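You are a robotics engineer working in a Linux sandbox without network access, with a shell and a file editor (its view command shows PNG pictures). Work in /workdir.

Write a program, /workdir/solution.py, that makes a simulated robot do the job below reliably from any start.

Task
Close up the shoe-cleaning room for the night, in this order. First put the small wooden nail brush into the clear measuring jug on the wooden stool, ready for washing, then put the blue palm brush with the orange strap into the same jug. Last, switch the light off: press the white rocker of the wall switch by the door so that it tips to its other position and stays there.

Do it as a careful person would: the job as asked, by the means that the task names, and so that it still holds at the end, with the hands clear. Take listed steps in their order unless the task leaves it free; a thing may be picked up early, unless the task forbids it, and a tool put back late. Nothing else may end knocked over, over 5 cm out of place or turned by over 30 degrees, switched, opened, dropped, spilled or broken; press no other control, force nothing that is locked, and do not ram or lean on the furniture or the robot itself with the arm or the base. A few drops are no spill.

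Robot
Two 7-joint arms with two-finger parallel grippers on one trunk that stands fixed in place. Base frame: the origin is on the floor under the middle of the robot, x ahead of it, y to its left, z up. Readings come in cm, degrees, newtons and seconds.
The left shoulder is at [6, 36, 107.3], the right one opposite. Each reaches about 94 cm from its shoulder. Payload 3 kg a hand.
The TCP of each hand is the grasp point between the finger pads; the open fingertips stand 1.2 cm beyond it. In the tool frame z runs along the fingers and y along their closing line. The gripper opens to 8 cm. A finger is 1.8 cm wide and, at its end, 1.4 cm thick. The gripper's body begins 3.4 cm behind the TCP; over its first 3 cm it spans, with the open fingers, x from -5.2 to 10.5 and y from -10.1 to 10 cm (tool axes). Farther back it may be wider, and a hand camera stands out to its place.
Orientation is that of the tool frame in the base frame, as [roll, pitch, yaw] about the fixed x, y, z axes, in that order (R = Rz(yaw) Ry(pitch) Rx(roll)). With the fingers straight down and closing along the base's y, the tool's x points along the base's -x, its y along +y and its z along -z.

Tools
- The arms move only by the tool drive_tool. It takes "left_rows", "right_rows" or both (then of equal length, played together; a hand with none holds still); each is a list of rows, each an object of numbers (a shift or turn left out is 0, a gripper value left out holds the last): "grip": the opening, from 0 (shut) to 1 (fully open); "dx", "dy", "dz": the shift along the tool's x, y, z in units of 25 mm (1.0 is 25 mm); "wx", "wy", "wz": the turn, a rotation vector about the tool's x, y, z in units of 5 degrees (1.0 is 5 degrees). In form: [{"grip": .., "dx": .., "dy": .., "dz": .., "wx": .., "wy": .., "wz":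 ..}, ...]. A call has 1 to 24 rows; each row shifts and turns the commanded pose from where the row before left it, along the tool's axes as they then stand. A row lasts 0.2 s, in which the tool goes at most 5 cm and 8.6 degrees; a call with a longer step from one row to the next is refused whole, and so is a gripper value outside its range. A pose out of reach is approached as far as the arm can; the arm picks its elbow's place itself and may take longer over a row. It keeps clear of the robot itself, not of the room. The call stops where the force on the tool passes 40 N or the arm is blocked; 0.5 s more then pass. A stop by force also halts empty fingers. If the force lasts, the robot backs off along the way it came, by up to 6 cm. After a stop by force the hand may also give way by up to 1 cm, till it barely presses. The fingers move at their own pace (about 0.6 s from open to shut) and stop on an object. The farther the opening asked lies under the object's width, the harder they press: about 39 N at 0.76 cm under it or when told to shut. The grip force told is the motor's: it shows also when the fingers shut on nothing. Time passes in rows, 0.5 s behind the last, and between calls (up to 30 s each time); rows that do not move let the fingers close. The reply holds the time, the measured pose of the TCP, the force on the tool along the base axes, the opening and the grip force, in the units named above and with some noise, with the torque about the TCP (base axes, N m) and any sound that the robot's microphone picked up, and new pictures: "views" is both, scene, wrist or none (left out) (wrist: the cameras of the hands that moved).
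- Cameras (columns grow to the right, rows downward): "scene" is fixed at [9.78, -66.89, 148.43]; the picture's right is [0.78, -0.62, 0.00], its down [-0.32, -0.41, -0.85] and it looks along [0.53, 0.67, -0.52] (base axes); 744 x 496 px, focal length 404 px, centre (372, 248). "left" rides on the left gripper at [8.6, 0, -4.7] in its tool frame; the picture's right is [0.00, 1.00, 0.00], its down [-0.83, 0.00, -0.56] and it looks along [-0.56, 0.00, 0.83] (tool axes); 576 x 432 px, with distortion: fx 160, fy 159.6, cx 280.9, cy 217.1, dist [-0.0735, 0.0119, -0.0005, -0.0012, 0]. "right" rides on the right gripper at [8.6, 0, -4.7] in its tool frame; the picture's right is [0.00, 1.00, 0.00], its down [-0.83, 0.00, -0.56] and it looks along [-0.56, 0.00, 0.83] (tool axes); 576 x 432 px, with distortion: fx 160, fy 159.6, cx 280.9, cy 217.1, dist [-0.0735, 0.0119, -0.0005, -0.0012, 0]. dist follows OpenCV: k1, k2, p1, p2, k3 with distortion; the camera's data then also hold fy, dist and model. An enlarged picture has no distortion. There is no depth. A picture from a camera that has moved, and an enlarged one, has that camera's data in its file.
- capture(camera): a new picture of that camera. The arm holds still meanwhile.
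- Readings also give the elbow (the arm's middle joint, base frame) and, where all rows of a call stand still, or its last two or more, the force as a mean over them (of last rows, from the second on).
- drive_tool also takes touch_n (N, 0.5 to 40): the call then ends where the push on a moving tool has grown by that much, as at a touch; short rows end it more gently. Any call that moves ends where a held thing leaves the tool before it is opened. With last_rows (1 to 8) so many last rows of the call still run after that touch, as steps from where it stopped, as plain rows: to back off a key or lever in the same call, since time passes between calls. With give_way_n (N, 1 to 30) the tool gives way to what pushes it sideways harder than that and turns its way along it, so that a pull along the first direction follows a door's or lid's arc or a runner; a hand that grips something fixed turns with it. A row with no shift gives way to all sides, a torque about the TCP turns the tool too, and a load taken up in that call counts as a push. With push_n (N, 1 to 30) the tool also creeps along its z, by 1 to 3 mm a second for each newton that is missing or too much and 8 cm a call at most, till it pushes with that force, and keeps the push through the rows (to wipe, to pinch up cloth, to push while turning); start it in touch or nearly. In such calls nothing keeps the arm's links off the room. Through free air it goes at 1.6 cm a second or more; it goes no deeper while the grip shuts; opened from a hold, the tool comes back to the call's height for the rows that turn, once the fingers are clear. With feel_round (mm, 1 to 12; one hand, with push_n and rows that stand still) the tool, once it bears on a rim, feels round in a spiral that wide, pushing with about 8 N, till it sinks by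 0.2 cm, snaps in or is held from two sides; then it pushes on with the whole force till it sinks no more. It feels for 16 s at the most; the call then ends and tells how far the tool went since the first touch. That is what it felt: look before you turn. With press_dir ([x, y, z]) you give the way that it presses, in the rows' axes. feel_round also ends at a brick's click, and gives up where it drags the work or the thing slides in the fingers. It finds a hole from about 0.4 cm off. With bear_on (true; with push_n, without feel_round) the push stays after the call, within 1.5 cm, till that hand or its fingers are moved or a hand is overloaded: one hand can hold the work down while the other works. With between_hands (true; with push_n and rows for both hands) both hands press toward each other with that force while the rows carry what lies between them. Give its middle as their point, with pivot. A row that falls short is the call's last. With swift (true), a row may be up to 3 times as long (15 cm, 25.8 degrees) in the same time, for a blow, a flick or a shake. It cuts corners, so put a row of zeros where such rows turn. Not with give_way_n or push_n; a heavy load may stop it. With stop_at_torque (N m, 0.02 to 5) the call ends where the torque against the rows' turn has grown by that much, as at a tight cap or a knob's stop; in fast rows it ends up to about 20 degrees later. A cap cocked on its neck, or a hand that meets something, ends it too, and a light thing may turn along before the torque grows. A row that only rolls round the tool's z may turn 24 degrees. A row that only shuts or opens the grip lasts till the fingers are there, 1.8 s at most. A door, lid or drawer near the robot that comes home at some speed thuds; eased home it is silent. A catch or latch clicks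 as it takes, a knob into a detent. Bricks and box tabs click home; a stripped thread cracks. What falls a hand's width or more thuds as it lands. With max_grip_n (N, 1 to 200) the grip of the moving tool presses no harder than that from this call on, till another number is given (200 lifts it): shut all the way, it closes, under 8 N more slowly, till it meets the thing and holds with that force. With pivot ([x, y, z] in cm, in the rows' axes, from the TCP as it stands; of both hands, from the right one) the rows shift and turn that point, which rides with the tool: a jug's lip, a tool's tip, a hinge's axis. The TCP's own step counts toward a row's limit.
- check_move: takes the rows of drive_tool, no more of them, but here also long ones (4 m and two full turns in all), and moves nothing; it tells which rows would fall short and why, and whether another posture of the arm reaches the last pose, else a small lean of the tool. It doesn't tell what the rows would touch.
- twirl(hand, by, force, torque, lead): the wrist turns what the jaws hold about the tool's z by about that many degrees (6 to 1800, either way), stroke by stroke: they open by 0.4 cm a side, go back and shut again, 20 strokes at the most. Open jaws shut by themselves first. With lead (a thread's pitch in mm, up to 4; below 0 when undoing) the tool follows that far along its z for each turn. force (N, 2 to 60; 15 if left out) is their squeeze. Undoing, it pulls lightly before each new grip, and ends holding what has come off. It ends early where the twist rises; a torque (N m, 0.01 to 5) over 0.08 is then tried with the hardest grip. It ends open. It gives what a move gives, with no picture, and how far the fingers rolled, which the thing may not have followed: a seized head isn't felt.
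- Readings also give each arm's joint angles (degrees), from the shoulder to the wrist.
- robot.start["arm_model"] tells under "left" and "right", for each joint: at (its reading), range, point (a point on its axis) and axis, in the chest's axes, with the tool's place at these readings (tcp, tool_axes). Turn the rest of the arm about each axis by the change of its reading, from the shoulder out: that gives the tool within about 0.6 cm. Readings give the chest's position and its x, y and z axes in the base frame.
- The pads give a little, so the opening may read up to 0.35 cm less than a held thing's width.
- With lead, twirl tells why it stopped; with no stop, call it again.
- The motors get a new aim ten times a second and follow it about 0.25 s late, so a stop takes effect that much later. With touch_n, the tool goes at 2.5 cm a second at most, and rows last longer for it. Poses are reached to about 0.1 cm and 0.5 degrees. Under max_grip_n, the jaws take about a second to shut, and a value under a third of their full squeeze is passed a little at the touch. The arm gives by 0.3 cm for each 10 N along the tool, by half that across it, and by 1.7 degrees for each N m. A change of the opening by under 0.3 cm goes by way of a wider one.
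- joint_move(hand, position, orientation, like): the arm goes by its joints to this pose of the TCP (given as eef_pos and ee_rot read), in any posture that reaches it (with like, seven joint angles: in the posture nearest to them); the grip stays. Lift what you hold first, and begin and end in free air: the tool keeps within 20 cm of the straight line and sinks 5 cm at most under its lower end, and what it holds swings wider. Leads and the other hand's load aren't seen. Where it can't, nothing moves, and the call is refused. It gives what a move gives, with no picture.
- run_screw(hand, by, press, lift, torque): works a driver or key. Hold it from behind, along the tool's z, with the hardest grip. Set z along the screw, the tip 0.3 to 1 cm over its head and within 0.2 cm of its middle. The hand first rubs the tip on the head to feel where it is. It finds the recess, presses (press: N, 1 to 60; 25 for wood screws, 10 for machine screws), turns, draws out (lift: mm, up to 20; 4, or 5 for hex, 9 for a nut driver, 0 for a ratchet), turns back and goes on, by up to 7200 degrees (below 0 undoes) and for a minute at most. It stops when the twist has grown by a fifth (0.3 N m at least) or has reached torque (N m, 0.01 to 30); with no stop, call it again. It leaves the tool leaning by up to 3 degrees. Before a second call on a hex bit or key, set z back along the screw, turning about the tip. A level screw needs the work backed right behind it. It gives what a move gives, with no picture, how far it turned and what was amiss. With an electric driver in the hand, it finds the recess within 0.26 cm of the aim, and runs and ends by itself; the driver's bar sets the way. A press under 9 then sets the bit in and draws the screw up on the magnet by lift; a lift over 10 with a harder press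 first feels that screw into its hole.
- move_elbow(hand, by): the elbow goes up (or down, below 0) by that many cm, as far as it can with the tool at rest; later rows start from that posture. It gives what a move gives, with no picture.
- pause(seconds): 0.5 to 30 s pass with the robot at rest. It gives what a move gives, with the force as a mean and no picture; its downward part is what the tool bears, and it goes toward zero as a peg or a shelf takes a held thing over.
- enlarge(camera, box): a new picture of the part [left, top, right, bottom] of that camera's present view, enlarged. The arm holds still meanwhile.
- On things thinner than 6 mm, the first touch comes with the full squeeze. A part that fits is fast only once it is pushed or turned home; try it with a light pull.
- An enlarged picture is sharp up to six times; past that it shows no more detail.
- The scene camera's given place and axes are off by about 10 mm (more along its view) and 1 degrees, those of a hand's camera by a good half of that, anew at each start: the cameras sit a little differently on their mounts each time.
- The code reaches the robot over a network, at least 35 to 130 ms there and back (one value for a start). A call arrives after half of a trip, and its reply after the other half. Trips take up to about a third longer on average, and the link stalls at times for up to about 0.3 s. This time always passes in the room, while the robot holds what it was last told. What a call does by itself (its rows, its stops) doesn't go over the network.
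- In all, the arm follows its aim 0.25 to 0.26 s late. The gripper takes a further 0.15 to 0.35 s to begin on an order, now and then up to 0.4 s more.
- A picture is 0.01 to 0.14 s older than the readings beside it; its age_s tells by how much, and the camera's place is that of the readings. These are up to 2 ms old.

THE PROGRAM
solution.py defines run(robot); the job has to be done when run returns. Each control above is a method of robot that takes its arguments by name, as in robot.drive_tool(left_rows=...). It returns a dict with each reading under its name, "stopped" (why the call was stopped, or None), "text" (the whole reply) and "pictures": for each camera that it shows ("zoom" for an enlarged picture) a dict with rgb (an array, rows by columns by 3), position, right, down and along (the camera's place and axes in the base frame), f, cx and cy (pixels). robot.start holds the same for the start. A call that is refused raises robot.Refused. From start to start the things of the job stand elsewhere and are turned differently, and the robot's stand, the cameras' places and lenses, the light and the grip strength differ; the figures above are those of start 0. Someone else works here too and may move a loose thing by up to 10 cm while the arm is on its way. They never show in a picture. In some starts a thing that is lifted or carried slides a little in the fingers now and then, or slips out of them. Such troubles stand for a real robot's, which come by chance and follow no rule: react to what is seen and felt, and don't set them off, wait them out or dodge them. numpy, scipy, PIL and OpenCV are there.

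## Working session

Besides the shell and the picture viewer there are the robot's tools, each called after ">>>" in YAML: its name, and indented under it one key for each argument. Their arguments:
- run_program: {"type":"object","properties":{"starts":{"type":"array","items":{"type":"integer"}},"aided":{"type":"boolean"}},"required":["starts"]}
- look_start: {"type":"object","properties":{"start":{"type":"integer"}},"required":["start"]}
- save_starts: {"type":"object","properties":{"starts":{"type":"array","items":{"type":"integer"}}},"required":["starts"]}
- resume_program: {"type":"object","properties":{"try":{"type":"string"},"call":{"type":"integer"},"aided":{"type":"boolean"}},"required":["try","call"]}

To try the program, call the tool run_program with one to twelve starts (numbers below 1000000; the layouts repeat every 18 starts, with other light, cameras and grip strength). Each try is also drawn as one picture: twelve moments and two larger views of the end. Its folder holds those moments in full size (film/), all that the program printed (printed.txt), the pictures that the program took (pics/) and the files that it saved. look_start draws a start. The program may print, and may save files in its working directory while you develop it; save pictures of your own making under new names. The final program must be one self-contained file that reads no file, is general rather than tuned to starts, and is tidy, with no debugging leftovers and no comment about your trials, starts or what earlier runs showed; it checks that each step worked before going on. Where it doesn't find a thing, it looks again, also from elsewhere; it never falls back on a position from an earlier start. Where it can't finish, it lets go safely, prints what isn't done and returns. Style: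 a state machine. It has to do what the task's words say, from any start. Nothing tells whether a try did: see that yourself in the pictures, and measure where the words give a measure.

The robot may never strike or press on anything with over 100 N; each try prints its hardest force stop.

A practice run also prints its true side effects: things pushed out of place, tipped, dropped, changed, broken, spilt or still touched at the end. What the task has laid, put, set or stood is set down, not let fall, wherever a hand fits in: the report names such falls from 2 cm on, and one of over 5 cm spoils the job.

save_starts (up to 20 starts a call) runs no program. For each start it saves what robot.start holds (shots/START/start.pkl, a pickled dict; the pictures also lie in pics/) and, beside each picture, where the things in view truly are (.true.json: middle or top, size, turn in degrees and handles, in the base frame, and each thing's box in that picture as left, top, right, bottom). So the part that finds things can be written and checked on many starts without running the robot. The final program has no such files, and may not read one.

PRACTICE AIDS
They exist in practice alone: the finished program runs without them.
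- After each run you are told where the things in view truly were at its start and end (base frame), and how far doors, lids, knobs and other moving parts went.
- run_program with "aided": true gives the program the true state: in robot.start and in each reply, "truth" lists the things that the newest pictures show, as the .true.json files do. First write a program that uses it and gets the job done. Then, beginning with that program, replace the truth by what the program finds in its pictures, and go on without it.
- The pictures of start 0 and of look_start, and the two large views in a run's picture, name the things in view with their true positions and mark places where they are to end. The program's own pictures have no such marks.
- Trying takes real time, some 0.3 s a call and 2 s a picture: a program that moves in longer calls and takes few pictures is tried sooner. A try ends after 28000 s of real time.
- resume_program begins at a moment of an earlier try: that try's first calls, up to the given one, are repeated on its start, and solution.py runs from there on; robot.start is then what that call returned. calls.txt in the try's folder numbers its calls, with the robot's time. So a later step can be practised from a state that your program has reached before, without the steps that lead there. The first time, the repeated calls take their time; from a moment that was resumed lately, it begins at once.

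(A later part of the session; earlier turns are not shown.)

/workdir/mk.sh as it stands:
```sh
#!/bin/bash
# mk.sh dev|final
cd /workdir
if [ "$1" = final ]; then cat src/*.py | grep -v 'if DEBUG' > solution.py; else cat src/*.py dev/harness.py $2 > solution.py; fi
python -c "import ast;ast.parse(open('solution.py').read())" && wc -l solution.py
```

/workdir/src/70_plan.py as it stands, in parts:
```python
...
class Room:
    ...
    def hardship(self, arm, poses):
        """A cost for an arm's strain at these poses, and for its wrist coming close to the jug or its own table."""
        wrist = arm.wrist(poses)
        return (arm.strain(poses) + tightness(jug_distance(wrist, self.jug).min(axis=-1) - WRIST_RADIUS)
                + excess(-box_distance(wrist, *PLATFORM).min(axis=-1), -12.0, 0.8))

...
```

```bash
cd /workdir && cat src/10_view.py src/20_stool.py src/30_jug.py
```

```text
# ---------------------------------------------------------------- pictures

class Camera:
    """What has been measured about one camera."""

    def __init__(self):
        self.mount_error = np.zeros(6)  # shift and rotation vector, in the camera's axes
        self.tint = np.zeros(2)  # the chroma in which it shows the stool's wood


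class View:
    """A picture, with the measured errors of its camera taken out."""

    def __init__(self, camera, picture):
        self.camera = camera
        self.rgb = picture["rgb"]
        self.size = np.array(self.rgb.shape[1::-1])
        self.focal = np.array([picture["f"], picture.get("fy", picture["f"])])
        self.centre = np.array([picture["cx"], picture["cy"]]) - 0.5
        self.distortion = picture.get("dist")
        axes = np.stack([picture["right"], picture["down"], picture["along"]], axis=1)
        self.told = make_pose(picture["position"], Rotation.from_matrix(axes).as_matrix())

    def pose(self, error=None):
        error = self.camera.mount_error if error is None else error
        return self.told @ make_pose(error[:3], Rotation.from_rotvec(error[3:]).as_matrix())

    def project(self, points, pose=None):
        pose = self.pose() if pose is None else pose
        local = (points - pose[:3, 3]) @ pose[:3, :3]
        flat = local[..., :2] / np.maximum(local[..., 2:], 1e-3)
        if self.distortion is not None:
            k1, k2, p1, p2, k3 = self.distortion
            x, y = np.moveaxis(np.clip(flat, -3, 3), -1, 0)
            r2 = x * x + y * y
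            gain = 1 + r2 * (k1 + r2 * (k2 + r2 * k3))
            flat = np.stack([x * gain + 2 * p1 * x * y + p2 * (r2 + 2 * x * x),
                             y * gain + p1 * (r2 + 2 * y * y) + 2 * p2 * x * y], axis=-1)
        return flat * self.focal + self.centre

    def inside(self, pixels, border=0):
        return np.all((pixels >= border) & (pixels <= self.size - 1 - border), axis=-1)

    def on_plane(self, pixels, level, axis=2, error=None):
        """Where the rays of an enlarged picture meet the plane at that level of a base axis."""
        pose = self.pose(error)
        flat = (pixels - self.centre) / self.focal
        rays = np.concatenate([flat, np.ones_like(flat[..., :1])], axis=-1) @ pose[:3, :3].T
        return pose[:3, 3] + rays * ((level - pose[axis, 3]) / rays[..., axis:axis + 1])

    def sample(self, points):
        return read(self.rgb, self.project(points))

    def hues(self, rgb=None, blur=1.0):
        """How much redder and yellower than the stool's wood each pixel is."""
        red, yellow = chroma(self.rgb if rgb is None else rgb, blur)
        return red - self.camera.tint[0], yellow - self.camera.tint[1]


def read(image, pixels):
    """The values of an image at a two-dimensional array of pixels; zero where it ends."""
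    pixels = pixels.astype(np.float32)
    return cv2.remap(image, pixels[..., 0], pixels[..., 1], cv2.INTER_LINEAR)


def level_grid(low, high, height, step):
    x, y = np.meshgrid(np.arange(low[0], high[0], step), np.arange(low[1], high[1], step), indexing="ij")
    return np.stack([x, y, np.full_like(x, height)], axis=-1)


def chroma(rgb, blur=1.0):
    """Red against green and green against blue, as log ratios that shade leaves nearly alone."""
    logs = np.log(cv2.GaussianBlur(rgb.astype(np.float32), (0, 0), blur) + 4.0)
    return logs[..., 0] - logs[..., 1], logs[..., 1] - logs[..., 2]


def disc(radius):
    return cv2.getStructuringElement(cv2.MORPH_ELLIPSE, (2 * radius + 1, 2 * radius + 1))


def blobs(mask):
    """The connected parts of a mask, the largest first."""
    count, labels, stats, _ = cv2.connectedComponentsWithStats(mask.astype(np.uint8))
    for label in sorted(range(1, count), key=lambda k: -stats[k, cv2.CC_STAT_AREA]):
        yield labels == label


# ---------------------------------------------------------------- the stool and the cameras' mounts

STOOL_HEIGHT = 50.0
ARMS_REACH = ((10.0, -70.0), (100.0, 70.0))
TEXTURE_STEP = 0.1


class Stool:
    """The top of the stool: a level rectangle."""

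    def __init__(self, low, high, height):
        self.low, self.high, self.height = np.array(low), np.array(high), height
        self.middle = np.append((self.low + self.high) / 2, height)

    def corners(self, rise=0.0, margin=0.0):
        return corners([*(self.low - margin), self.height], [*(self.high + margin), self.height + rise])

    def inset(self, points):
        """How far inside its edges these points lie, seen from above."""
        return np.minimum(points[..., :2] - self.low, self.high - points[..., :2]).min(axis=-1)


def find_stool(views, height):
    """The rectangle of a level plane that is mostly redder than the room, from every view."""
    step = 0.5
    grid = level_grid(*ARMS_REACH, height, step)
    wood = np.all([chroma(view.sample(grid))[0] > np.median(chroma(view.rgb)[0]) + 0.11 for view in views], axis=0)
    cover = cv2.blur(wood.astype(np.float32), (71, 71), borderType=cv2.BORDER_CONSTANT)
    seed = np.unravel_index(cover.argmax(), cover.shape)
    spans = [(max(0, k - 20), k + 20) for k in seed]
    for axis in (0, 1, 0, 1, 0):
        filled = np.moveaxis(wood, axis, 0)[:, slice(*spans[1 - axis])].mean(axis=1)
        gain = np.append(0.0, np.cumsum(filled - 0.5))
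        spans[axis] = (gain[:seed[axis] + 1].argmin(), seed[axis] + gain[seed[axis]:].argmax())
    low, high = ARMS_REACH[0] + step * (np.transpose(spans) - 0.5)
    return Stool(low, high, height) if np.all(high - low > 30) else None


def measure_tint(view, stool):
    grid = level_grid(stool.low + 3, stool.high - 3, stool.height, 0.25)
    red, yellow = chroma(view.sample(grid))
    seen = view.inside(view.project(grid), 2)
    if seen.any():
        wood = seen & (red > np.percentile(red[seen], 85) - 0.06)
        view.camera.tint = np.array([np.median(red[wood]), np.median(yellow[wood])])


def wood_texture(view, grid):
    """The grain and flecks of the stool's top as seen from straight above, and where it is seen."""
    rgb = view.sample(grid)
    grey = np.log(rgb[..., :2].astype(np.float32).mean(axis=-1) + 4.0)
    detail = cv2.GaussianBlur(grey, (0, 0), 1.2) - cv2.GaussianBlur(grey, (0, 0), 6.0)
    red, yellow = view.hues(rgb, 2.0)
    seen = (np.abs(red) < 0.06) & (np.abs(yellow) < 0.09) & view.inside(view.project(grid))
    seen = cv2.morphologyEx(seen.astype(np.uint8), cv2.MORPH_CLOSE, disc(8))
    return np.clip(detail, -0.2, 0.2), cv2.erode(seen, disc(14))


def peak_offset(before, at, after):
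    return 0.5 * (before - after) / min(before - 2 * at + after, -1e-6)


def match_flecks(first, second, reach):
    """Pairs of array places at which two textures show the same fleck."""
    (base, base_seen), (other, other_seen) = first, second
    half = 18
    pad = half + reach
    base, other = np.pad(base, pad), np.pad(other, pad)
    spots = cv2.goodFeaturesToTrack(first[0], 220, 0.01, 16, mask=base_seen & other_seen, blockSize=13)
    pairs = []
    for col, row in [] if spots is None else spots[:, 0].astype(int):
        patch = base[row + reach:row + pad + half + 1, col + reach:col + pad + half + 1]
        score = cv2.matchTemplate(other[row:row + 2 * pad + 1, col:col + 2 * pad + 1], patch,
                                  cv2.TM_CCOEFF_NORMED)
        i, j = np.unravel_index(score.argmax(), score.shape)
        if score[i, j] > 0.7 and 0 < i < 2 * reach and 0 < j < 2 * reach:
            pairs.append([[row, col], [row + i - reach + peak_offset(*score[i - 1:i + 2, j]),
                                       col + j - reach + peak_offset(*score[i, j - 1:j + 2])]])
    return np.reshape(pairs, (-1, 2, 2))


def calibrate(views, stool):
    """Fit the cameras' mounts and the stool's height so that all views agree on its top.

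    Returns the cameras that then do.
    """
    cameras = list(dict.fromkeys(view.camera for view in views))
    spread = np.tile([0.6, 0.6, 0.6, 0.012, 0.012, 0.012], len(cameras))
    for camera in cameras:
        camera.mount_error = np.zeros(6)
    for reach in (110, 20, 8):
        grid = level_grid(stool.low, stool.high, stool.height, TEXTURE_STEP)
        textures = [wood_texture(view, grid) for view in views]
        links = []
        for view, texture in zip(views[1:], textures[1:]):
            pairs = match_flecks(textures[0], texture, reach)
            if len(pairs) >= 12:
                points = grid[0, 0] + TEXTURE_STEP * np.pad(pairs, [(0, 0), (0, 0), (0, 1)])
                links.append((view, views[0].project(points[:, 0]), view.project(points[:, 1])))
        if not links:
            return set()

        def misses(values):
            errors = dict(zip(cameras, values[:-1].reshape(-1, 6)))
            return [views[0].on_plane(here, values[-1], error=errors[views[0].camera])
                    - view.on_plane(there, values[-1], error=errors[view.camera]) for view, here, there in links]

        def residuals(values):
            return np.concatenate([np.vstack(misses(values))[:, :2].ravel(), 0.03 * values[:-1] / spread,
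                                   [0.03 * (values[-1] - STOOL_HEIGHT)]])

        values = np.append([camera.mount_error for camera in cameras], stool.height)
        for loss, scale in (("soft_l1", 0.2), ("cauchy", 0.06)):
            values = least_squares(residuals, values, loss=loss, f_scale=scale,
                                   x_scale=np.append(spread, 1.0), max_nfev=40).x
        for camera, error in zip(cameras, values[:-1].reshape(-1, 6)):
            camera.mount_error = error
        stool.height = stool.middle[2] = values[-1]
    if DEBUG: LOG.append(('cal', [(len(m), int(np.sum(np.linalg.norm(m, axis=1) < 0.15))) for m in misses(values)], values.round(3).tolist()))
    return {link[0].camera for link, miss in zip(links, misses(values))
            if np.sum(np.linalg.norm(miss, axis=1) < 0.15) >= 25}


# ---------------------------------------------------------------- the jug
# Its frame stands under the middle of its base, with x toward the handle.

JUG_HEIGHT, JUG_FOOT, JUG_RIM, JUG_SPOUT, JUG_WALL = 14.5, 5.0, 6.0, 1.15, 0.3
HANDLE_LINE = np.array([[6.0, 13.0], [8.4, 13.0], [9.3, 12.5], [9.55, 11.3], [9.55, 3.0]])
HANDLE_HALF_WIDTH, HANDLE_HALF_THICKNESS = 1.05, 0.55
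HANDLE_BOX = ((6.0, -1.1, -100.0), (10.2, 1.1, 13.7))
JUG_STAGES = ((0.3, 2.0, 0.33, np.pi), (0.15, 0.6, 0.15, 0.25), (0.08, 0.2, 0.05, 0.06))  # blur, span, step, swing


def jug_radius(height, bearing=None):
    """The outer radius at a height; with a bearing from the handle, the spout counts too."""
    radius = JUG_FOOT + (JUG_RIM - JUG_FOOT) * np.clip(height / JUG_HEIGHT, 0, 1)
    if bearing is None:
        return radius
    off_spout = np.abs(bearing % (2 * np.pi) - np.pi)
    return radius + JUG_SPOUT * np.exp(-(off_spout / 0.3) ** 2) * np.clip((height - 11.0) / 3.5, 0, 1)


def jug_ring(height, count, radius=None):
    bearing = np.linspace(0, 2 * np.pi, count, endpoint=False)
    radius = jug_radius(height, bearing) if radius is None else radius
    return np.stack([radius * np.cos(bearing), radius * np.sin(bearing), np.full(count, height)], axis=1)


def handle_points():
    steps = [np.linspace(a, b, int(np.linalg.norm(b - a) / 0.6) + 1, endpoint=False)
             for a, b in zip(HANDLE_LINE, HANDLE_LINE[1:])]
    return np.insert(np.concatenate(steps), 1, 0.0, axis=1)


def jug_poses(places, stool):
    """Poses from rows of x, y and the handle's bearing."""
    places = np.asarray(places, float)
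    position = np.concatenate([places[..., :2], np.full_like(places[..., :1], stool.height)], axis=-1)
    return make_pose(position, turn("z", places[..., 2]))


def jug_distance(points, jug, from_above=True):
    """Signed distance from points to the jug and its handle. From above, all under its rim counts too."""
    local = (points - jug[:3, 3]) @ jug[:3, :3]
    x, y, z = np.moveaxis(local, -1, 0)
    radius = jug_radius(JUG_HEIGHT if from_above else z, np.arctan2(y, x))
    body = corner_distance(np.hypot(x, y) - radius, z - JUG_HEIGHT)
    return np.minimum(body, box_distance(local, *HANDLE_BOX))


def mouth_distance(points):
    """Signed distance to the jug's wall from points of its own frame that lie in it or over it."""
    x, y, z = np.moveaxis(points, -1, 0)
    return corner_distance(jug_radius(z) - JUG_WALL - np.hypot(x, y), z - JUG_HEIGHT)


class JugEvidence:
    """What one view tells of the jug, whose clear plastic dulls the red of the stool behind it."""

    def __init__(self, view, stool):
        self.view = view
        self.eye = view.pose()[:3, 3]
        self.stool = stool
        red, yellow = view.hues(blur=1.5)
        top = np.zeros(red.shape, np.uint8)
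        outline = view.project(level_grid(stool.low + 1.2, stool.high - 0.5, stool.height, 1.0)).reshape(-1, 2)
        cv2.fillConvexPoly(top, cv2.convexHull(np.clip(outline, -5000, 5000).astype(np.int32)), 1)
        self.on_top = top > 0
        dulled = (red < -0.045) & (red > -0.18) & (yellow < 0.02)
        plain = (red > -0.025) & (np.abs(yellow) < 0.08)
        self.haze = (self.on_top * (dulled - 1.5 * plain)).astype(np.float32)

    def haze_score(self, poses, points):
        return read(self.haze, self.view.project(place(poses, points))).mean(axis=1)

    def slopes(self, jug, blur):
        """The picture's gradient, of redness over the stool and of brightness elsewhere."""
        depth = (jug[:3, 3] + 7 * UP - self.eye) @ self.view.pose()[:3, 2]
        sigma = float(np.clip(blur * self.view.focal[0] / max(depth, 5.0), 1.0, 12.0))
        red = np.clip(self.view.hues(blur=0.7)[0], -0.19, 0.02)
        light = np.log(self.view.rgb[..., 1].astype(np.float32) + 4.0)
        layers = [cv2.GaussianBlur(image, (0, 0), sigma) * sigma * gain for image, gain in ((red, 60), (light, 30))]
        return np.stack([np.where(self.on_top, *(np.gradient(layer, axis=axis) for layer in layers))
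                         for axis in (1, 0)], axis=-1).astype(np.float32)

    def edge_score(self, slopes, poses):
        """How well the outlines of the jug at these nearby poses lie on edges of the picture."""
        middle = poses[len(poses) // 2]
        eye = (self.eye - middle[:3, 3]) @ middle[:3, :3]
        lines = [jug_ring(JUG_HEIGHT, 72), jug_ring(0.2, 30), jug_ring(0.3, 20, 3.8)]
        lines = [np.vstack([line, line[:1]]) for line in lines]
        slant = (JUG_FOOT + (JUG_RIM - JUG_FOOT) * eye[2] / JUG_HEIGHT) / np.hypot(*eye[:2])
        if slant < 1:
            heights = np.linspace(0.5, 11.0, 13)
            for side in (-1, 1):
                bearing = np.arctan2(eye[1], eye[0]) + side * np.arccos(slant)
                lines.append(np.column_stack([np.outer(jug_radius(heights), [np.cos(bearing), np.sin(bearing)]),
                                              heights]))
        handle = handle_points()
        across = unit(np.cross(np.gradient(handle, axis=0), handle - eye))
        size = np.array([HANDLE_HALF_THICKNESS, HANDLE_HALF_WIDTH, HANDLE_HALF_THICKNESS])
        lines += [handle + side * size * unit(size * across) for side in (-1, 1)]
        starts = self.view.project(place(poses, np.vstack([line[:-1] for line in lines])))
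        ends = self.view.project(place(poses, np.vstack([line[1:] for line in lines])))
        along = unit(ends - starts + 1e-9)
        slope = read(slopes, (starts + ends) / 2)
        crossing = np.abs(slope[..., 0] * along[..., 1] - slope[..., 1] * along[..., 0])
        running = np.abs(np.sum(slope * along, axis=-1))
        return (np.tanh(crossing) - np.tanh(running)).mean(axis=1)


def find_jug(views, stool, last=None):
    """The pose of the upright jug, or None. It is sought at its last pose first."""
    evidence = [JugEvidence(view, stool) for view in views]
    fits = [] if last is None else [fit_jug(evidence, stool, (*last[:2, 3], heading(last)), JUG_STAGES[1:])]
    body = np.vstack([jug_ring(height, 12, jug_radius(height) - 0.6) for height in (0.3, 0.3, 4, 8, 11, 14)])
    places = level_grid(stool.low + 2, stool.high - 1, 0.0, 1.0).reshape(-1, 3)
    haze = sum(item.haze_score(jug_poses(places, stool), body) for item in evidence)
    for _ in range(3):
        best = places[haze.argmax()]
        fits.append(fit_jug(evidence, stool, best, JUG_STAGES))
        haze[np.linalg.norm(places - best, axis=1) < 4.0] = -np.inf
        if max(scores.max() for _, scores in fits) > 0.35:
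            break
    top = max(scores.sum() for _, scores in fits)
    pose, scores = next(fit for fit in fits if fit[1].sum() > top - 0.04)
    if DEBUG: LOG.append(('jug', [f[1].round(2).tolist() for f in fits]))
    return pose if scores.max() > 0.25 or scores.sum() > 0.5 else None


def fit_jug(evidence, stool, guess, stages):
    """Close in on the jug's place and the handle's bearing; gives its pose and each view's score."""
    best = np.array(guess)
    for blur, span, step, swing in stages:
        slopes = [item.slopes(jug_poses(best, stool), blur) for item in evidence]

        def scores(places):
            return np.array([item.edge_score(slope, jug_poses(places, stool))
                             for item, slope in zip(evidence, slopes)])

        shifts = np.arange(-span, span + step / 2, step)
        for _ in range(2):
            places = best + [(dx, dy, 0.0) for dx in shifts for dy in shifts]
            best = places[scores(places).sum(axis=0).argmax()]
            places = best + np.outer(np.linspace(-swing, swing, 61 if swing > 1 else 11), UP)
            score = np.array([scores(row[None]).sum() + 0.05 * sum(
                item.haze_score(jug_poses(row[None], stool), handle_points())[0] for item in evidence)
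                for row in places])
            best = places[score.argmax()]
    return jug_poses(best, stool), scores(best[None])[:, 0]
```

```bash
cd /workdir && cat src/40_brush.py src/50_switch.py; cat dev/harness.py; cat lg.sh
```

```text
# ---------------------------------------------------------------- the brushes
# A brush's frame lies in the middle of its coloured back: x along it, z away from the bristles.

OUTLINE_SIDES = 36
# How far a brush may be shifted along and turned about three axes from where it is expected.
UNMOVED = np.array([0.12, 0.12, 0.12, 0.02, 0.02, 0.02])
LYING_FLAT = np.array([4.0, 4.0, 0.1, 0.02, 0.02, 3.0])
PROPPED_UP = np.array([4.0, 4.0, 1.0, 0.3, 0.3, 3.0])
BETWEEN_FINGERS = np.array([0.7, 0.15, 0.4, 0.08, 0.25, 0.12])
CHANGE_DOUBT = 6.0


class Brush:
    """The make of a brush: a rounded back of one colour, with bristles under it."""

    def __init__(self, name, half, roundness, below, above, mask, fringe, washed_mask):
        self.name = name
        self.half, self.below = np.array(half), below
        self.roundness = roundness
        self.mask, self.fringe = mask, fringe  # its pixels in a view, and by how many they fall short of its edge
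        self.washed_mask = washed_mask  # its pixels where it is seen through the jug's wall
        # The ways it can lie: roll, height of the back, freedom and doubt.
        self.upturned = (np.pi, above, LYING_FLAT, 4.0)
        self.rests = ((0.0, below, LYING_FLAT, 0.0), self.upturned,
                      (np.pi / 2, half[1], LYING_FLAT, 3.0), (0.0, below + 1.0, PROPPED_UP, 20.0))
        bearing = np.linspace(0, 2 * np.pi, 24, endpoint=False)
        circle = np.column_stack([np.cos(bearing), np.sin(bearing)])
        plan = self.half[:2] * np.sign(circle) * np.abs(circle) ** (2 - 2 / roundness[0])
        self.body = np.vstack([np.insert(size * plan, 2, z, axis=1)
                               for size, z in ((0.9, above), (1.0, 0.0), (0.92, -below))])

    def support(self, directions):
        """How far the back reaches in these directions of its own frame."""
        plan, side = self.roundness
        x, y, z = np.moveaxis(np.abs(directions) * self.half + 1e-9, -1, 0)
        return ((x ** plan + y ** plan) ** (side / plan) + z ** side) ** (1 / side)

    def footprint(self, pose):
        """The level frame in the middle of the box round the brush at this pose, and the box's far corner."""
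        axes = turn("z", heading(pose))
        points = place(pose, self.body) @ axes
        low, high = points.min(axis=0), points.max(axis=0)
        return make_pose(axes @ (low + high) / 2, axes), (high - low) / 2

    def distance(self, points, pose):
        """Signed distance from points to the box round the brush and all under it."""
        frame, corner = self.footprint(pose)
        return box_distance(place(np.linalg.inv(frame), points), (*-corner[:2], -100.0), corner)


def opened(mask, radius):
    return cv2.morphologyEx(mask.astype(np.uint8), cv2.MORPH_OPEN, disc(radius))


def pale_wood(view):
    """Yellower than the stool without being redder, as shade on the stool is, and not dim beside its like."""
    red, yellow = view.hues()
    vivid = cv2.dilate(((red > 0.3) | (red < -0.4)).astype(np.uint8), disc(3)) > 0
    wood = opened((yellow - 1.5 * np.maximum(red, 0) > 0.11) & (red > -0.13) & ~vivid, 2)
    strength = wood * yellow * cv2.GaussianBlur(view.rgb[..., 1].astype(np.float32), (0, 0), 0.8)
    strongest = cv2.dilate(cv2.GaussianBlur(strength, (0, 0), 2), np.ones((41, 41), np.uint8))
    return opened(strength > 0.45 * strongest + 1e-3, 2)


def washed_wood(view):
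    red, yellow = view.hues()
    return ((yellow - 0.7 * red > 0.07) & (red > -0.16) & (red < 0.06)).astype(np.uint8)


def blue_plastic(view):
    red, yellow = view.hues()
    return opened((yellow < -0.38) & (red < -0.3), 1)


def washed_blue(view):
    _, yellow = view.hues()
    return (yellow < -0.235).astype(np.uint8)


def bare_stool(view):
    red, yellow = view.hues()
    return ((np.abs(red) < 0.05) & (np.abs(yellow) < 0.07)).astype(np.uint8)


NAIL_BRUSH = Brush("nail brush", (4.77, 1.93, 1.15), (1.32, 1.28), 2.5, 0.9, pale_wood, 0.4, washed_wood)
PALM_BRUSH = Brush("palm brush", (4.13, 2.53, 1.3), (1.42, 1.65), 1.76, 1.1, blue_plastic, 1.0, washed_blue)


def outline_planes(brush, view, mask, centre):
    """Planes through the camera that touch the brush's outline near a point.

    Each row holds a normal, an offset and how far off the plane may be.
    """
    pose = view.pose()
    depth = (centre - pose[:3, 3]) @ pose[:3, 2]
    if depth < 3.0:
        return np.zeros((0, 5))
    pixel, scale = view.project(centre), view.focal[0] / depth
    reach = view.project(centre + (brush.half[0] + 3.0) * unit(corners((-1, -1, -1), (1, 1, 1))))
    radius = np.linalg.norm(reach - pixel, axis=1).max()
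    found = []
    for blob in blobs(mask):
        points = cv2.findNonZero(blob.astype(np.uint8))[:, 0]
        if len(points) < 0.4 * scale ** 2:
            break
        if np.linalg.norm(points - pixel, axis=1).min() < brush.half[0] * scale:
            found.append(points[np.linalg.norm(points - pixel, axis=1) < radius])
    if not found:
        return np.zeros((0, 5))
    hull = cv2.convexHull(np.vstack(found))[:, 0].astype(float)
    bearing = np.linspace(0, 2 * np.pi, OUTLINE_SIDES, endpoint=False)
    outward = np.column_stack([np.cos(bearing), np.sin(bearing)])
    touch = hull[(hull @ outward.T).argmax(axis=0)]
    normals = np.column_stack([outward * view.focal, -np.sum(outward * (touch - view.centre), axis=1) - brush.fringe])
    normals = unit(normals[view.inside(touch, 3)]) @ pose[:3, :3].T
    return np.column_stack([normals, normals @ pose[:3, 3], np.full(len(normals), 0.08 + 0.0015 * depth)])


def overhang(brush, pose, planes):
    """How far a brush at this pose sticks out through each plane, against what is allowed."""
    reach = planes[:, :3] @ pose[:3, 3] + brush.support(planes[:, :3] @ pose[:3, :3])
    return (reach - planes[:, 3]) / planes[:, 4]


class Guess(NamedTuple):
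    """A pose that a brush may have, how far it may be off along and about three axes, and how unlikely it is."""
    pose: np.ndarray
    freedom: np.ndarray
    doubt: float


def fit_brush(brush, views, masks, guesses, axes=np.eye(3), unclear=np.zeros(3)):
    """The pose near one of the guesses that fits the outlines best, and the share of one outline that it fits.

    The outlines are left out where they face the unclear direction, and where the bristles hide them.
    """
    def moved(guess, change):
        return make_pose(guess.pose[:3, 3] + axes @ change[:3],
                         Rotation.from_rotvec(axes @ change[3:]).as_matrix() @ guess.pose[:3, :3])

    def solve(guess, change, patience):
        def residuals(change):
            misses = overhang(brush, moved(guess, change), planes)
            limit = patience * np.where(misses > 0, 1.2, 3.0)  # what sticks out may merely be hidden
            return np.append(misses / np.hypot(1, misses / limit), change / guess.freedom)

        fit = least_squares(residuals, change, x_scale=[1, 1, 1, 0.3, 0.3, 0.3], ftol=1e-4, max_nfev=30)
        return fit.cost + guess.doubt, guess, fit.x

    best = guesses[0].pose
    bristles = -best[:3, 2]
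    hidden = [bristles @ unit(view.pose()[:3, 3] - best[:3, 3]) > 0.2 for view in views]
    fits = fresh = [(0.0, guess, np.zeros(6)) for guess in guesses]
    for patience in (3.0, 1.0):
        outlines = [outline_planes(brush, view, mask, best[:3, 3]) for view, mask in zip(views, masks)]
        outlines = [planes[planes[:, :3] @ bristles < 0.1] if partly else planes
                    for planes, partly in zip(outlines, hidden)]
        planes = np.vstack(outlines)
        planes = planes[planes[:, :3] @ unclear < 0.35]
        if len(planes) < OUTLINE_SIDES / 3:
            return best, 0.0
        fits = sorted((solve(guess, change, patience) for _, guess, change in fits), key=lambda fit: fit[0])
        best = moved(*fits[0][1:])
        if DEBUG: LAST[:] = [(f[0] - f[1].doubt, f[1], moved(*f[1:])) for f in fits]
        fits = fits[:5] + fresh[:2]
    return best, max(np.sum(np.abs(overhang(brush, best, planes)) < 2) / (0.6 if partly else 1.0)
                     for planes, partly in zip(outlines, hidden)) / OUTLINE_SIDES


def seen_through(brush, views, pose, level=0.0):
    """The largest share of a layer of a brush at this pose in whose place one of the views shows the bare stool."""
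    core = place(pose, level_grid(-0.75 * brush.half, 0.76 * brush.half, level, 0.25))
    return max(read(bare_stool(view), view.project(core)).mean() for view in views)


def with_bristles(brush, views, pose):
    """The pose; for a brush on its side, turned so that its bristles lie where they hide the stool."""
    if abs(pose[2, 2]) > 0.5:
        return pose
    if DEBUG: LOG.append(('side', [round(seen_through(brush, views, way, -0.8 * brush.below), 2) for way in (pose, pose @ make_pose((0, 0, 0), turn("y", np.pi)))]))
    return min(pose, pose @ make_pose((0, 0, 0), turn("y", np.pi)),
               key=lambda way: seen_through(brush, views, way, -0.8 * brush.below))


def find_brush(brush, views, stool, rise=0.0, upturned=False):
    """The pose of the brush as it lies on the stool, or on something that much higher; or None."""
    masks = [brush.mask(view) for view in views]
    grid = level_grid(stool.low - 3, stool.high + 3, stool.height + rise + 2.0, 0.5)
    votes = sum(cv2.blur(read(mask.astype(np.float32), view.project(grid)), (11, 11))
                for view, mask in zip(views, masks)) * (stool.inset(grid) > 0)
    for _ in range(3):
        if votes.max() < (0.15 if upturned else 0.55):
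            break
        spot = grid[np.unravel_index(votes.argmax(), votes.shape)]
        guesses = [Guess(make_pose(spot + (height - 2.0) * UP, turn("z", yaw) @ turn("x", roll)), freedom, doubt)
                   for roll, height, freedom, doubt in ([brush.upturned] if upturned else brush.rests)
                   for yaw in np.radians([0, 60, 120])]
        pose, share = fit_brush(brush, views, masks, guesses)
        if DEBUG: LOG.append(('find', brush.name, rise, round(votes.max(), 2), round(share, 2), pose[:3, 3].round(1), pose[2, 2].round(2), round(seen_through(brush, views, pose), 2)))
        if (share > 0.7 and (votes.max() > 1.3 or seen_through(brush, views, pose) < 0.2)
                and stool.inset(pose[:3, 3]) > -1.0 and -1.5 < pose[2, 3] - spot[2] < 4.0):
            return with_bristles(brush, views, pose)
        votes[np.linalg.norm(grid - spot, axis=-1) < 6.0] = 0.0
    return None


def refind_brush(brush, views, last):
    """The pose of a brush that lies where it was last seen or close to it, or None."""
    guesses = [Guess(last, UNMOVED, 0.0), Guess(last, LYING_FLAT, CHANGE_DOUBT)]
    pose, share = fit_brush(brush, views, [brush.mask(view) for view in views], guesses)
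    if DEBUG: LOG.append(('refind', brush.name, round(share, 2), np.round(gap(pose, last), 2)))
    return pose if share > 0.5 and gap(pose, last)[0] < 1.0 else None


def find_held_brush(brush, views, tool, held):
    """The pose in the tool's frame of a brush that may have slid between the fingers, or None."""
    guesses = [Guess(tool @ held, UNMOVED, 0.0)] + [
        Guess(tool @ make_pose((0, 0, 0), turn("y", swing)) @ held, BETWEEN_FINGERS, CHANGE_DOUBT + 3 * abs(swing))
        for swing in (0.0, -0.7, 0.7)]
    pose, share = fit_brush(brush, views, [brush.mask(view) for view in views], guesses, tool[:3, :3], -tool[:3, 2])
    if DEBUG: LOG.append(('held', brush.name, round(share, 2), np.round(gap(pose, tool @ held), 2)))
    return np.linalg.inv(tool) @ pose if share > 0.4 and gap(pose, tool)[0] < brush.half[0] + 1.0 else None


def shows_in_jug(brush, views, jug):
    """The cubic centimetres of the jug's inside at which two views show the brush's colour.

    One of the two must show it against the jug's own bottom, so that nothing behind the jug counts.
    """
    inside = np.concatenate([level_grid((-5, -5), (5.1, 5.1), height, 0.5) for height in np.arange(1.5, 13, 0.5)])
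    hollow = np.hypot(inside[..., 0], inside[..., 1]) < jug_radius(inside[..., 2]) - 0.7
    votes, over_bottom = 0, False
    for view in views:
        pixels = view.project(place(jug, inside))
        shown = hollow & (read(brush.washed_mask(view), pixels) > 0)
        behind = view.on_plane(pixels, jug[2, 3])
        votes += shown
        over_bottom |= shown & (np.linalg.norm(behind - jug[:3, 3], axis=-1) < JUG_FOOT + 1.0)
    if DEBUG: LOG.append(('injug', brush.name, int((votes >= 2).sum() / 8), int(((votes >= 2) & over_bottom).sum() / 8)))
    return np.sum((votes >= 2) & over_bottom) / 8


# ---------------------------------------------------------------- the switch
# Its place is the middle of the rocker's crease. The wall faces the robot.

ROCKER_HALF_WIDTH, ROCKER_HALF_HEIGHT, ROCKER_RISE = 2.2, 2.8, 0.7
WALL_PATCH = ((-60.0, 90.0), (40.0, 150.0))  # the stretch of y and z in which a switch can be reached


def brightness(rgb):
    return np.log(rgb.astype(np.float32).mean(axis=-1) + 4.0)


def find_switch(views, nearest):
    """The place at which all views show an even, light rectangle in a darker frame, and how clearly."""
    step = 0.25
    grid = np.roll(level_grid(*WALL_PATCH, 0.0, step), 1, axis=-1)
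    wide, tall = round(ROCKER_HALF_WIDTH / step), round(ROCKER_HALF_HEIGHT / step)
    best = (None, -np.inf)
    for depth in np.arange(nearest, ARMS_REACH[1][0], 0.75):
        grid[..., 0] = depth
        score = 0.0
        for view in views:
            light = brightness(view.sample(grid))
            steps = []
            for axis, half, strip in ((0, wide, (2 * tall - 3, 2)), (1, tall, (2, 2 * wide - 3))):
                smooth = cv2.blur(light, strip)
                steps += [np.roll(smooth, side * (half - 2), axis) - np.roll(smooth, side * (half + 3), axis)
                          for side in (-1, 1)]
            steps = np.tanh(np.array(steps) / 0.5)
            score = score + (steps.min(axis=0) + steps.mean(axis=0)) / (2 * len(views))
        if score.max() > best[1]:
            best = (grid[np.unravel_index(score.argmax(), score.shape)].copy(), score.max())
    return best


def fit_rocker(views, guess):
    """From views at a slant: the switch's place, the half that stands out (1 is the upper), and the fit."""
    lights = [cv2.GaussianBlur(brightness(view.rgb), (0, 0), 1.0) for view in views]
    heights = np.linspace(-0.9, 0.9, 16) * ROCKER_HALF_HEIGHT
    widths = np.linspace(-0.8, 0.8, 4) * ROCKER_HALF_WIDTH

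    def scores(places, proud, blur):
        total = 0.0
        for view, light in zip(views, lights):
            far = np.sign(guess[1] - view.pose()[1, 3])
            edge = np.array([(far * ROCKER_HALF_WIDTH, z, far, 0) for z in heights]
                            + [(y, end * ROCKER_HALF_HEIGHT, 0, end) for y in widths for end in (-1, 1)])
            rise = ROCKER_RISE * np.maximum(proud * edge[:, 1], 0) / ROCKER_HALF_HEIGHT
            inner, outer = (read(light, view.project(
                places[:, None] + np.column_stack([-rise, edge[:, :2] + side * blur * edge[:, 2:]])))
                for side in (-1, 1))
            total = total + np.tanh((inner - outer) / 0.5).mean(axis=1) / len(views)
        return total

    fits = []
    for proud in (1, -1):
        best = guess
        for blur, span in ((0.4, 2.0), (0.15, 0.5), (0.06, 0.2)):
            places = best + list(itertools.product(np.linspace(-span, span, 15), repeat=3))
            score = scores(places, proud, blur)
            best = places[score.argmax()]
        fits.append((best, proud, score.max()))
    return max(fits, key=lambda fit: fit[2])




# ================================================================ development harness
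DEBUG = True; VERBOSE = False
LOG = []; LAST = []; HOOK = None
import pickle as _pk, time as _time, traceback as _tb
np.set_printoptions(precision=2, suppress=True, linewidth=200)
_plain_run = run
def run(robot):
    out = open('log.txt', 'w'); shots = []; now = {'truth': {}, 't': 0, 'state': '', 'calls': 0}
    def note(*a): print(f"[{now['t']:.0f}s c{now['calls']}]", *a, file=out, flush=True)
    def wrap(name):
        f = getattr(robot, name)
        def g(**k):
            try: r = f(**k)
            except robot.Refused as e:
                now['calls'] += 1; note('   ! REFUSED', name, str(e)[:200]); raise
            now['calls'] += 1
            if name == 'joint_move': note('   ! joint_move', k['hand'], np.round(r[k['hand'] + '_joint angles']), r['t'] - now['t'])
            for t in r.get('truth', []) or []: now['truth'][t['name']] = t
            now['t'] = r.get('t', now['t'])
            if 'push_n' in k: note('   ! wipe', r.get(job.arm.name + '_eef_pos'), r.get(job.arm.name + '_wrist_force'))
            if r.get('stopped') or r.get('heard'): note('   !', name, r.get('stopped'), r.get('heard'), {h: (r.get(h+'_eef_pos'), r.get(h+'_width')) for h in HANDS if h+'_rows' in k})
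            if name == 'drive_tool' and job.held is not None and NAMES[job.brush] in now['truth']:
                h = job.arm.name; t = now['truth'][NAMES[job.brush]]
                R = Rotation.from_euler('xyz', r[h+'_ee_rot'], degrees=True).as_matrix()
                note('       inhand', (np.array(t['centre']) - r[h+'_eef_pos']) @ R, 'tilt', t.get('tilt'), 'yaw', t.get('yaw'), 'rot', r[h+'_ee_rot'], 'w', r[h+'_width'], 'g', r[h+'_grip_force'])
            if name == 'enlarge':
                p = dict(r['pictures']['zoom']); p['rgb'] = cv2.imencode('.png', p['rgb'])[1]
                shots.append(dict(cam=k['camera'], state=now['state'], call=now['calls'], pic=p, truth=r.get('truth'), jug=job.room.jug, brush=job.brush and job.brush.name, held=job.held,
                                  tool={a.name: a.pose() for a in job.arms}))
            return r
        return g
    start0 = robot.start
    if len(start0.get('pictures') or {}) < 3 or 'arm_model' not in start0:
        start0 = dict(robot.pause(seconds=0.5))
        start0['pictures'] = {n: robot.capture(camera=n)['pictures'][n] for n in ('scene', 'left', 'right')}
        start0['arm_model'] = {h: {'point': [[6.0, s * 36.0, 0.0]]} for h, s in (('left', 1), ('right', -1))}
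    class P:
        start = start0; Refused = robot.Refused
    for n in ('drive_tool', 'enlarge', 'capture', 'check_move', 'pause', 'joint_move'): setattr(P, n, staticmethod(wrap(n)))
    job = Job(P)
    NAMES = {NAIL_BRUSH: 'nail brush', PALM_BRUSH: 'blue palm brush'}
    def report():
        T = now['truth']; room = job.room
        for l in LOG: note('    ', *l)
        LOG.clear()
        if room.jug is not None and 'measuring jug' in T:
            j = T['measuring jug']; a = np.radians(j['yaw'])
            note('     jug', room.jug[:2, 3], 'err', room.jug[:2, 3] - (j['centre'][:2] - 1.5 * np.array([np.cos(a), np.sin(a)])), round((np.degrees(heading(room.jug) - a) + 180) % 360 - 180, 1), 'tilt', j.get('tilt'))
        for b, p in room.lying.items():
            if NAMES[b] in T:
                t = T[NAMES[b]]; note('    ', b.name, p[:3, 3], round(np.degrees(heading(p))), 'up', round(p[2, 2], 2), 'err', p[:2, 3] - t['centre'][:2], round((np.degrees(heading(p)) - t['yaw'] + 90) % 180 - 90, 1), 'true z', t['centre'][2], t.get('tilt'))
        if job.held is not None:
            p = job.arm.pose() @ job.held; t = T.get(NAMES[job.brush], {})
            note('     held', job.held[:3, 3], 'pitch', round(np.degrees(np.arcsin(job.held[2, 0]))), 'at', p[:3, 3], 'true', t.get('centre'), t.get('tilt'))
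    def trace(name):
        f = getattr(job, name)
        def g():
            now['state'] = name; t0 = _time.process_time()
            try:
                return f()
            except Exception as e:
                note('  TROUBLE', repr(e))
                if not isinstance(e, Trouble): note(_tb.format_exc())
                raise
            finally:
                a = job.arm
                note(name, f'cpu {_time.process_time() - t0:.1f}', a.name, a.reading('eef_pos'), a.reading('ee_rot'), 'w', a.reading('width'), 'q', np.round(a.reading('joint angles')).astype(int), 'aimerr', np.round(a.pose()[:3, 3] - a.aim[:3, 3], 2))
                if name == 'approach' and job.grasp: note('     grasp cost', round(job.grasp.cost, 1), job.grasp.pose[:3, 3], 'tilt', round(np.degrees(np.arccos(min(1, -job.grasp.pose[2, 2])))))
                if name in ('carry', 'take_aim') and job.release: note('     release cost', round(job.release.cost, 1), job.release.pose[:3, 3])
                if name == 'push_clear' and job.pushes: q = job.pushes[-1]; note('     ! push cost', round(q.cost, 1), 'shift', q.shift, 'expect', q.end[:3, 3], round(np.degrees(heading(q.end))))
                if name == 'locate_switch': note('     switch', job.room.switch, job.room.proud_half, now['truth'].get('light switch rocker', {}).get('pivot'))
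                if name == 'survey' and job.room.stool: note('     stool', job.room.stool.low, job.room.stool.high, job.room.stool.height)
                report()
        g.__name__ = name
        setattr(job, name, g)
    for n in STATES:
        if hasattr(job, n): trace(n)
    if HOOK: HOOK(job, now, note, robot)
    try:
        job.run()
    finally:
        s = job.room.stool
        _pk.dump(dict(shots=shots, cams={n: (v.camera.mount_error, v.camera.tint) for n, v in job.eyes.wide.items()}, stool=s and (s.low, s.high, s.height), switch=job.room.switch), open('dump.pkl', 'wb'))
STATES = 'survey locate_switch take_stock approach close_in pick_up carry take_aim put_in check_jug press_switch recover give_up push_clear put_back'.split()
#!/bin/bash
# lg.sh run [pattern]
sed 's/np.float[0-9]*//g' /workdir/runs/$1/log.txt | grep -E "${2:-.}" | cut -c1-${W:-210}
```

```bash
cd /workdir && sed -i 's/\.min(axis=-1), -12.0, 0.8))/.min(axis=-1), -11.0, 0.6))/' src/70_plan.py && grep -n "11.0, 0.6" src/70_plan.py && ./mk.sh dev
```

```text
69:                + excess(-box_distance(wrist, *PLATFORM).min(axis=-1), -11.0, 0.6))
1662 solution.py
```

>>> run_program:
  starts: [102,138,156,174,101,119,95,113]
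  aided: true

```text
start 102: the program ran to its end; ended at 227 s after 210 calls; force stops 0; side effects: none; picture: runs/029_start102/film.png
truly, at the start (base frame, cm): nail brush middle [28.1, -11.1, 51.7], turned -90.0 degrees; measuring jug middle [45.2, 9.2, 57.2], turned -1.0 degrees; blue palm brush middle [26.9, 19.5, 51.4], turned -41.0 degrees; light switch rocker middle [73.6, -20.0, 119.3], turned to 7.0 degrees (shut -7.0, open 7.0)
truly, at the end (base frame, cm): nail brush middle [43.9, 8.8, 52.4], turned -7.0 degrees; measuring jug middle [45.5, 9.3, 57.2], turned -2.0 degrees; blue palm brush middle [44.7, 9.0, 55.8], turned -25.0 degrees; light switch rocker middle [73.6, -20.0, 119.3], turned to -6.9 degrees (shut -7.0, open 7.0)
truly, parts that move: light switch rocker turns from -7 (shut) to 7 (open) degrees: 7 at the start, -6.9 to 7 on the way, -6.9 at the end
Done: both brushes are in the jug and the light is off.

start 138: the program ran to its end; ended at 192 s after 185 calls; force stops 0; side effects: none; picture: runs/029_start138/film.png
truly, at the start (base frame, cm): nail brush middle [28.1, -11.1, 51.7], turned -90.0 degrees; measuring jug middle [45.2, 9.2, 57.2], turned -1.0 degrees; blue palm brush middle [26.9, 19.5, 51.4], turned -41.0 degrees; light switch rocker middle [73.6, -20.0, 119.3], turned to 7.0 degrees (shut -7.0, open 7.0)
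truly, at the end (base frame, cm): nail brush middle [44.5, 9.5, 52.2], turned -11.0 degrees; measuring jug middle [45.9, 9.1, 57.2], turned 0.0 degrees; blue palm brush middle [45.1, 8.5, 55.5], turned -36.0 degrees; light switch rocker middle [73.6, -20.0, 119.3], turned to -6.9 degrees (shut -7.0, open 7.0)
truly, parts that move: light switch rocker turns from -7 (shut) to 7 (open) degrees: 7 at the start, -6.9 to 7 on the way, -6.9 at the end
Done: both brushes are in the jug and the light is off.

start 156: the program ran to its end; ended at 163 s after 151 calls; force stops 0; side effects: none; picture: runs/029_start156/film.png
truly, at the start (base frame, cm): nail brush middle [28.1, -11.1, 51.7], turned -90.0 degrees; measuring jug middle [45.2, 9.2, 57.2], turned -1.0 degrees; blue palm brush middle [26.9, 19.5, 51.4], turned -41.0 degrees; light switch rocker middle [73.6, -20.0, 119.3], turned to 7.0 degrees (shut -7.0, open 7.0)
truly, at the end (base frame, cm): nail brush middle [44.3, 8.5, 54.4], turned -52.0 degrees; measuring jug middle [45.6, 9.0, 57.2], turned -2.0 degrees; blue palm brush middle [44.6, 11.2, 56.8], turned -13.0 degrees; light switch rocker middle [73.6, -20.0, 119.3], turned to -6.9 degrees (shut -7.0, open 7.0)
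truly, parts that move: light switch rocker turns from -7 (shut) to 7 (open) degrees: 7 at the start, -6.9 to 7 on the way, -6.9 at the end
Done: both brushes are in the jug and the light is off.

start 174: the program ran to its end; ended at 240 s after 220 calls; force stops 0; side effects: none; picture: runs/029_start174/film.png
truly, at the start (base frame, cm): nail brush middle [28.1, -11.1, 51.7], turned -90.0 degrees; measuring jug middle [45.2, 9.2, 57.2], turned -1.0 degrees; blue palm brush middle [26.9, 19.5, 51.4], turned -41.0 degrees; light switch rocker middle [73.6, -20.0, 119.3], turned to 7.0 degrees (shut -7.0, open 7.0)
truly, at the end (base frame, cm): nail brush middle [43.9, 8.7, 52.1], turned -35.0 degrees; measuring jug middle [45.6, 9.0, 57.2], turned -1.0 degrees; blue palm brush middle [44.8, 8.5, 55.5], turned -27.0 degrees; light switch rocker middle [73.6, -20.0, 119.3], turned to -6.9 degrees (shut -7.0, open 7.0)
truly, parts that move: light switch rocker turns from -7 (shut) to 7 (open) degrees: 7 at the start, -6.9 to 7 on the way, -6.9 at the end
pick_up: the nail brush is not in the fingers
pick_up: the left hand did not get there: stopped in row 4 (left hand): the held thing left the tool; the commanded pose is now the measured one
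Done: both brushes are in the jug and the light is off.

start 101: the program ran to its end; ended at 250 s after 254 calls; force stops 0; side effects: none; picture: runs/029_start101/film.png
truly, at the start (base frame, cm): nail brush middle [45.6, -20.4, 51.7], turned -62.0 degrees; measuring jug middle [46.9, 2.7, 57.2], turned 118.0 degrees; blue palm brush middle [29.8, 12.1, 51.4], turned -115.0 degrees; light switch rocker middle [83.6, -10.0, 119.3], turned to 7.0 degrees (shut -7.0, open 7.0)
truly, at the end (base frame, cm): nail brush middle [52.3, 8.9, 52.7], turned -29.0 degrees; measuring jug middle [51.8, 10.1, 57.2], turned 117.0 degrees; blue palm brush middle [52.4, 8.9, 55.9], turned -139.0 degrees; light switch rocker middle [83.6, -10.0, 119.3], turned to -6.9 degrees (shut -7.0, open 7.0)
truly, parts that move: light switch rocker turns from -7 (shut) to 7 (open) degrees: 7 at the start, -6.9 to 7 on the way, -6.9 at the end
carry: the right hand did not get there: stopped in row 11 (right hand): the held thing left the tool; the commanded pose is now the measured one
pick_up: the nail brush is not in the fingers
carry: the right hand did not get there: stopped in row 13 (right hand): the held thing left the tool; the commanded pose is now the measured one
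Done: both brushes are in the jug and the light is off.

start 119: the program ran to its end; ended at 156 s after 152 calls; force stops 0; side effects: none; picture: runs/029_start119/film.png
truly, at the start (base frame, cm): nail brush middle [45.6, -20.4, 51.7], turned -62.0 degrees; measuring jug middle [46.9, 2.7, 57.2], turned 118.0 degrees; blue palm brush middle [29.8, 12.1, 51.4], turned -115.0 degrees; light switch rocker middle [83.6, -10.0, 119.3], turned to 7.0 degrees (shut -7.0, open 7.0)
truly, at the end (base frame, cm): nail brush middle [47.3, 1.2, 52.1], turned -50.0 degrees; measuring jug middle [46.9, 2.7, 57.2], turned 118.0 degrees; blue palm brush middle [47.6, 1.6, 55.2], turned -132.0 degrees; light switch rocker middle [83.6, -10.0, 119.3], turned to -6.9 degrees (shut -7.0, open 7.0)
truly, parts that move: light switch rocker turns from -7 (shut) to 7 (open) degrees: 7 at the start, -6.9 to 7 on the way, -6.9 at the end
Done: both brushes are in the jug and the light is off.

start 95: the program ran to its end; ended at 167 s after 153 calls; force stops 0; side effects: none; picture: runs/029_start95/film.png
truly, at the start (base frame, cm): nail brush middle [42.5, -27.0, 51.7], turned -117.0 degrees; measuring jug middle [56.5, 2.1, 57.2], turned 143.0 degrees; blue palm brush middle [28.2, -1.7, 51.4], turned 8.0 degrees; light switch rocker middle [78.6, -20.0, 119.3], turned to 7.0 degrees (shut -7.0, open 7.0)
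truly, at the end (base frame, cm): nail brush middle [57.6, 1.2, 52.1], turned -99.0 degrees; measuring jug middle [56.5, 2.1, 57.2], turned 143.0 degrees; blue palm brush middle [58.0, 1.2, 55.2], turned -11.0 degrees; light switch rocker middle [78.6, -20.0, 119.3], turned to -6.9 degrees (shut -7.0, open 7.0)
truly, parts that move: light switch rocker turns from -7 (shut) to 7 (open) degrees: 7 at the start, -6.9 to 7 on the way, -6.9 at the end
Done: both brushes are in the jug and the light is off.

start 113: the program ran to its end; ended at 155 s after 157 calls; force stops 0; side effects: none; picture: runs/029_start113/film.png
truly, at the start (base frame, cm): nail brush middle [42.5, -27.0, 51.7], turned -117.0 degrees; measuring jug middle [56.5, 2.1, 57.2], turned 142.0 degrees; blue palm brush middle [28.2, -1.7, 51.4], turned 7.0 degrees; light switch rocker middle [78.6, -20.0, 119.3], turned to 7.0 degrees (shut -7.0, open 7.0)
truly, at the end (base frame, cm): nail brush middle [57.2, 1.2, 52.1], turned -93.0 degrees; measuring jug middle [56.6, 2.1, 57.2], turned 143.0 degrees; blue palm brush middle [60.4, 0.5, 54.4], turned 71.0 degrees; light switch rocker middle [78.6, -20.0, 119.3], turned to -6.9 degrees (shut -7.0, open 7.0)
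truly, parts that move: light switch rocker turns from -7 (shut) to 7 (open) degrees: 7 at the start, -6.9 to 7 on the way, -6.9 at the end
Done: both brushes are in the jug and the light is off.
```

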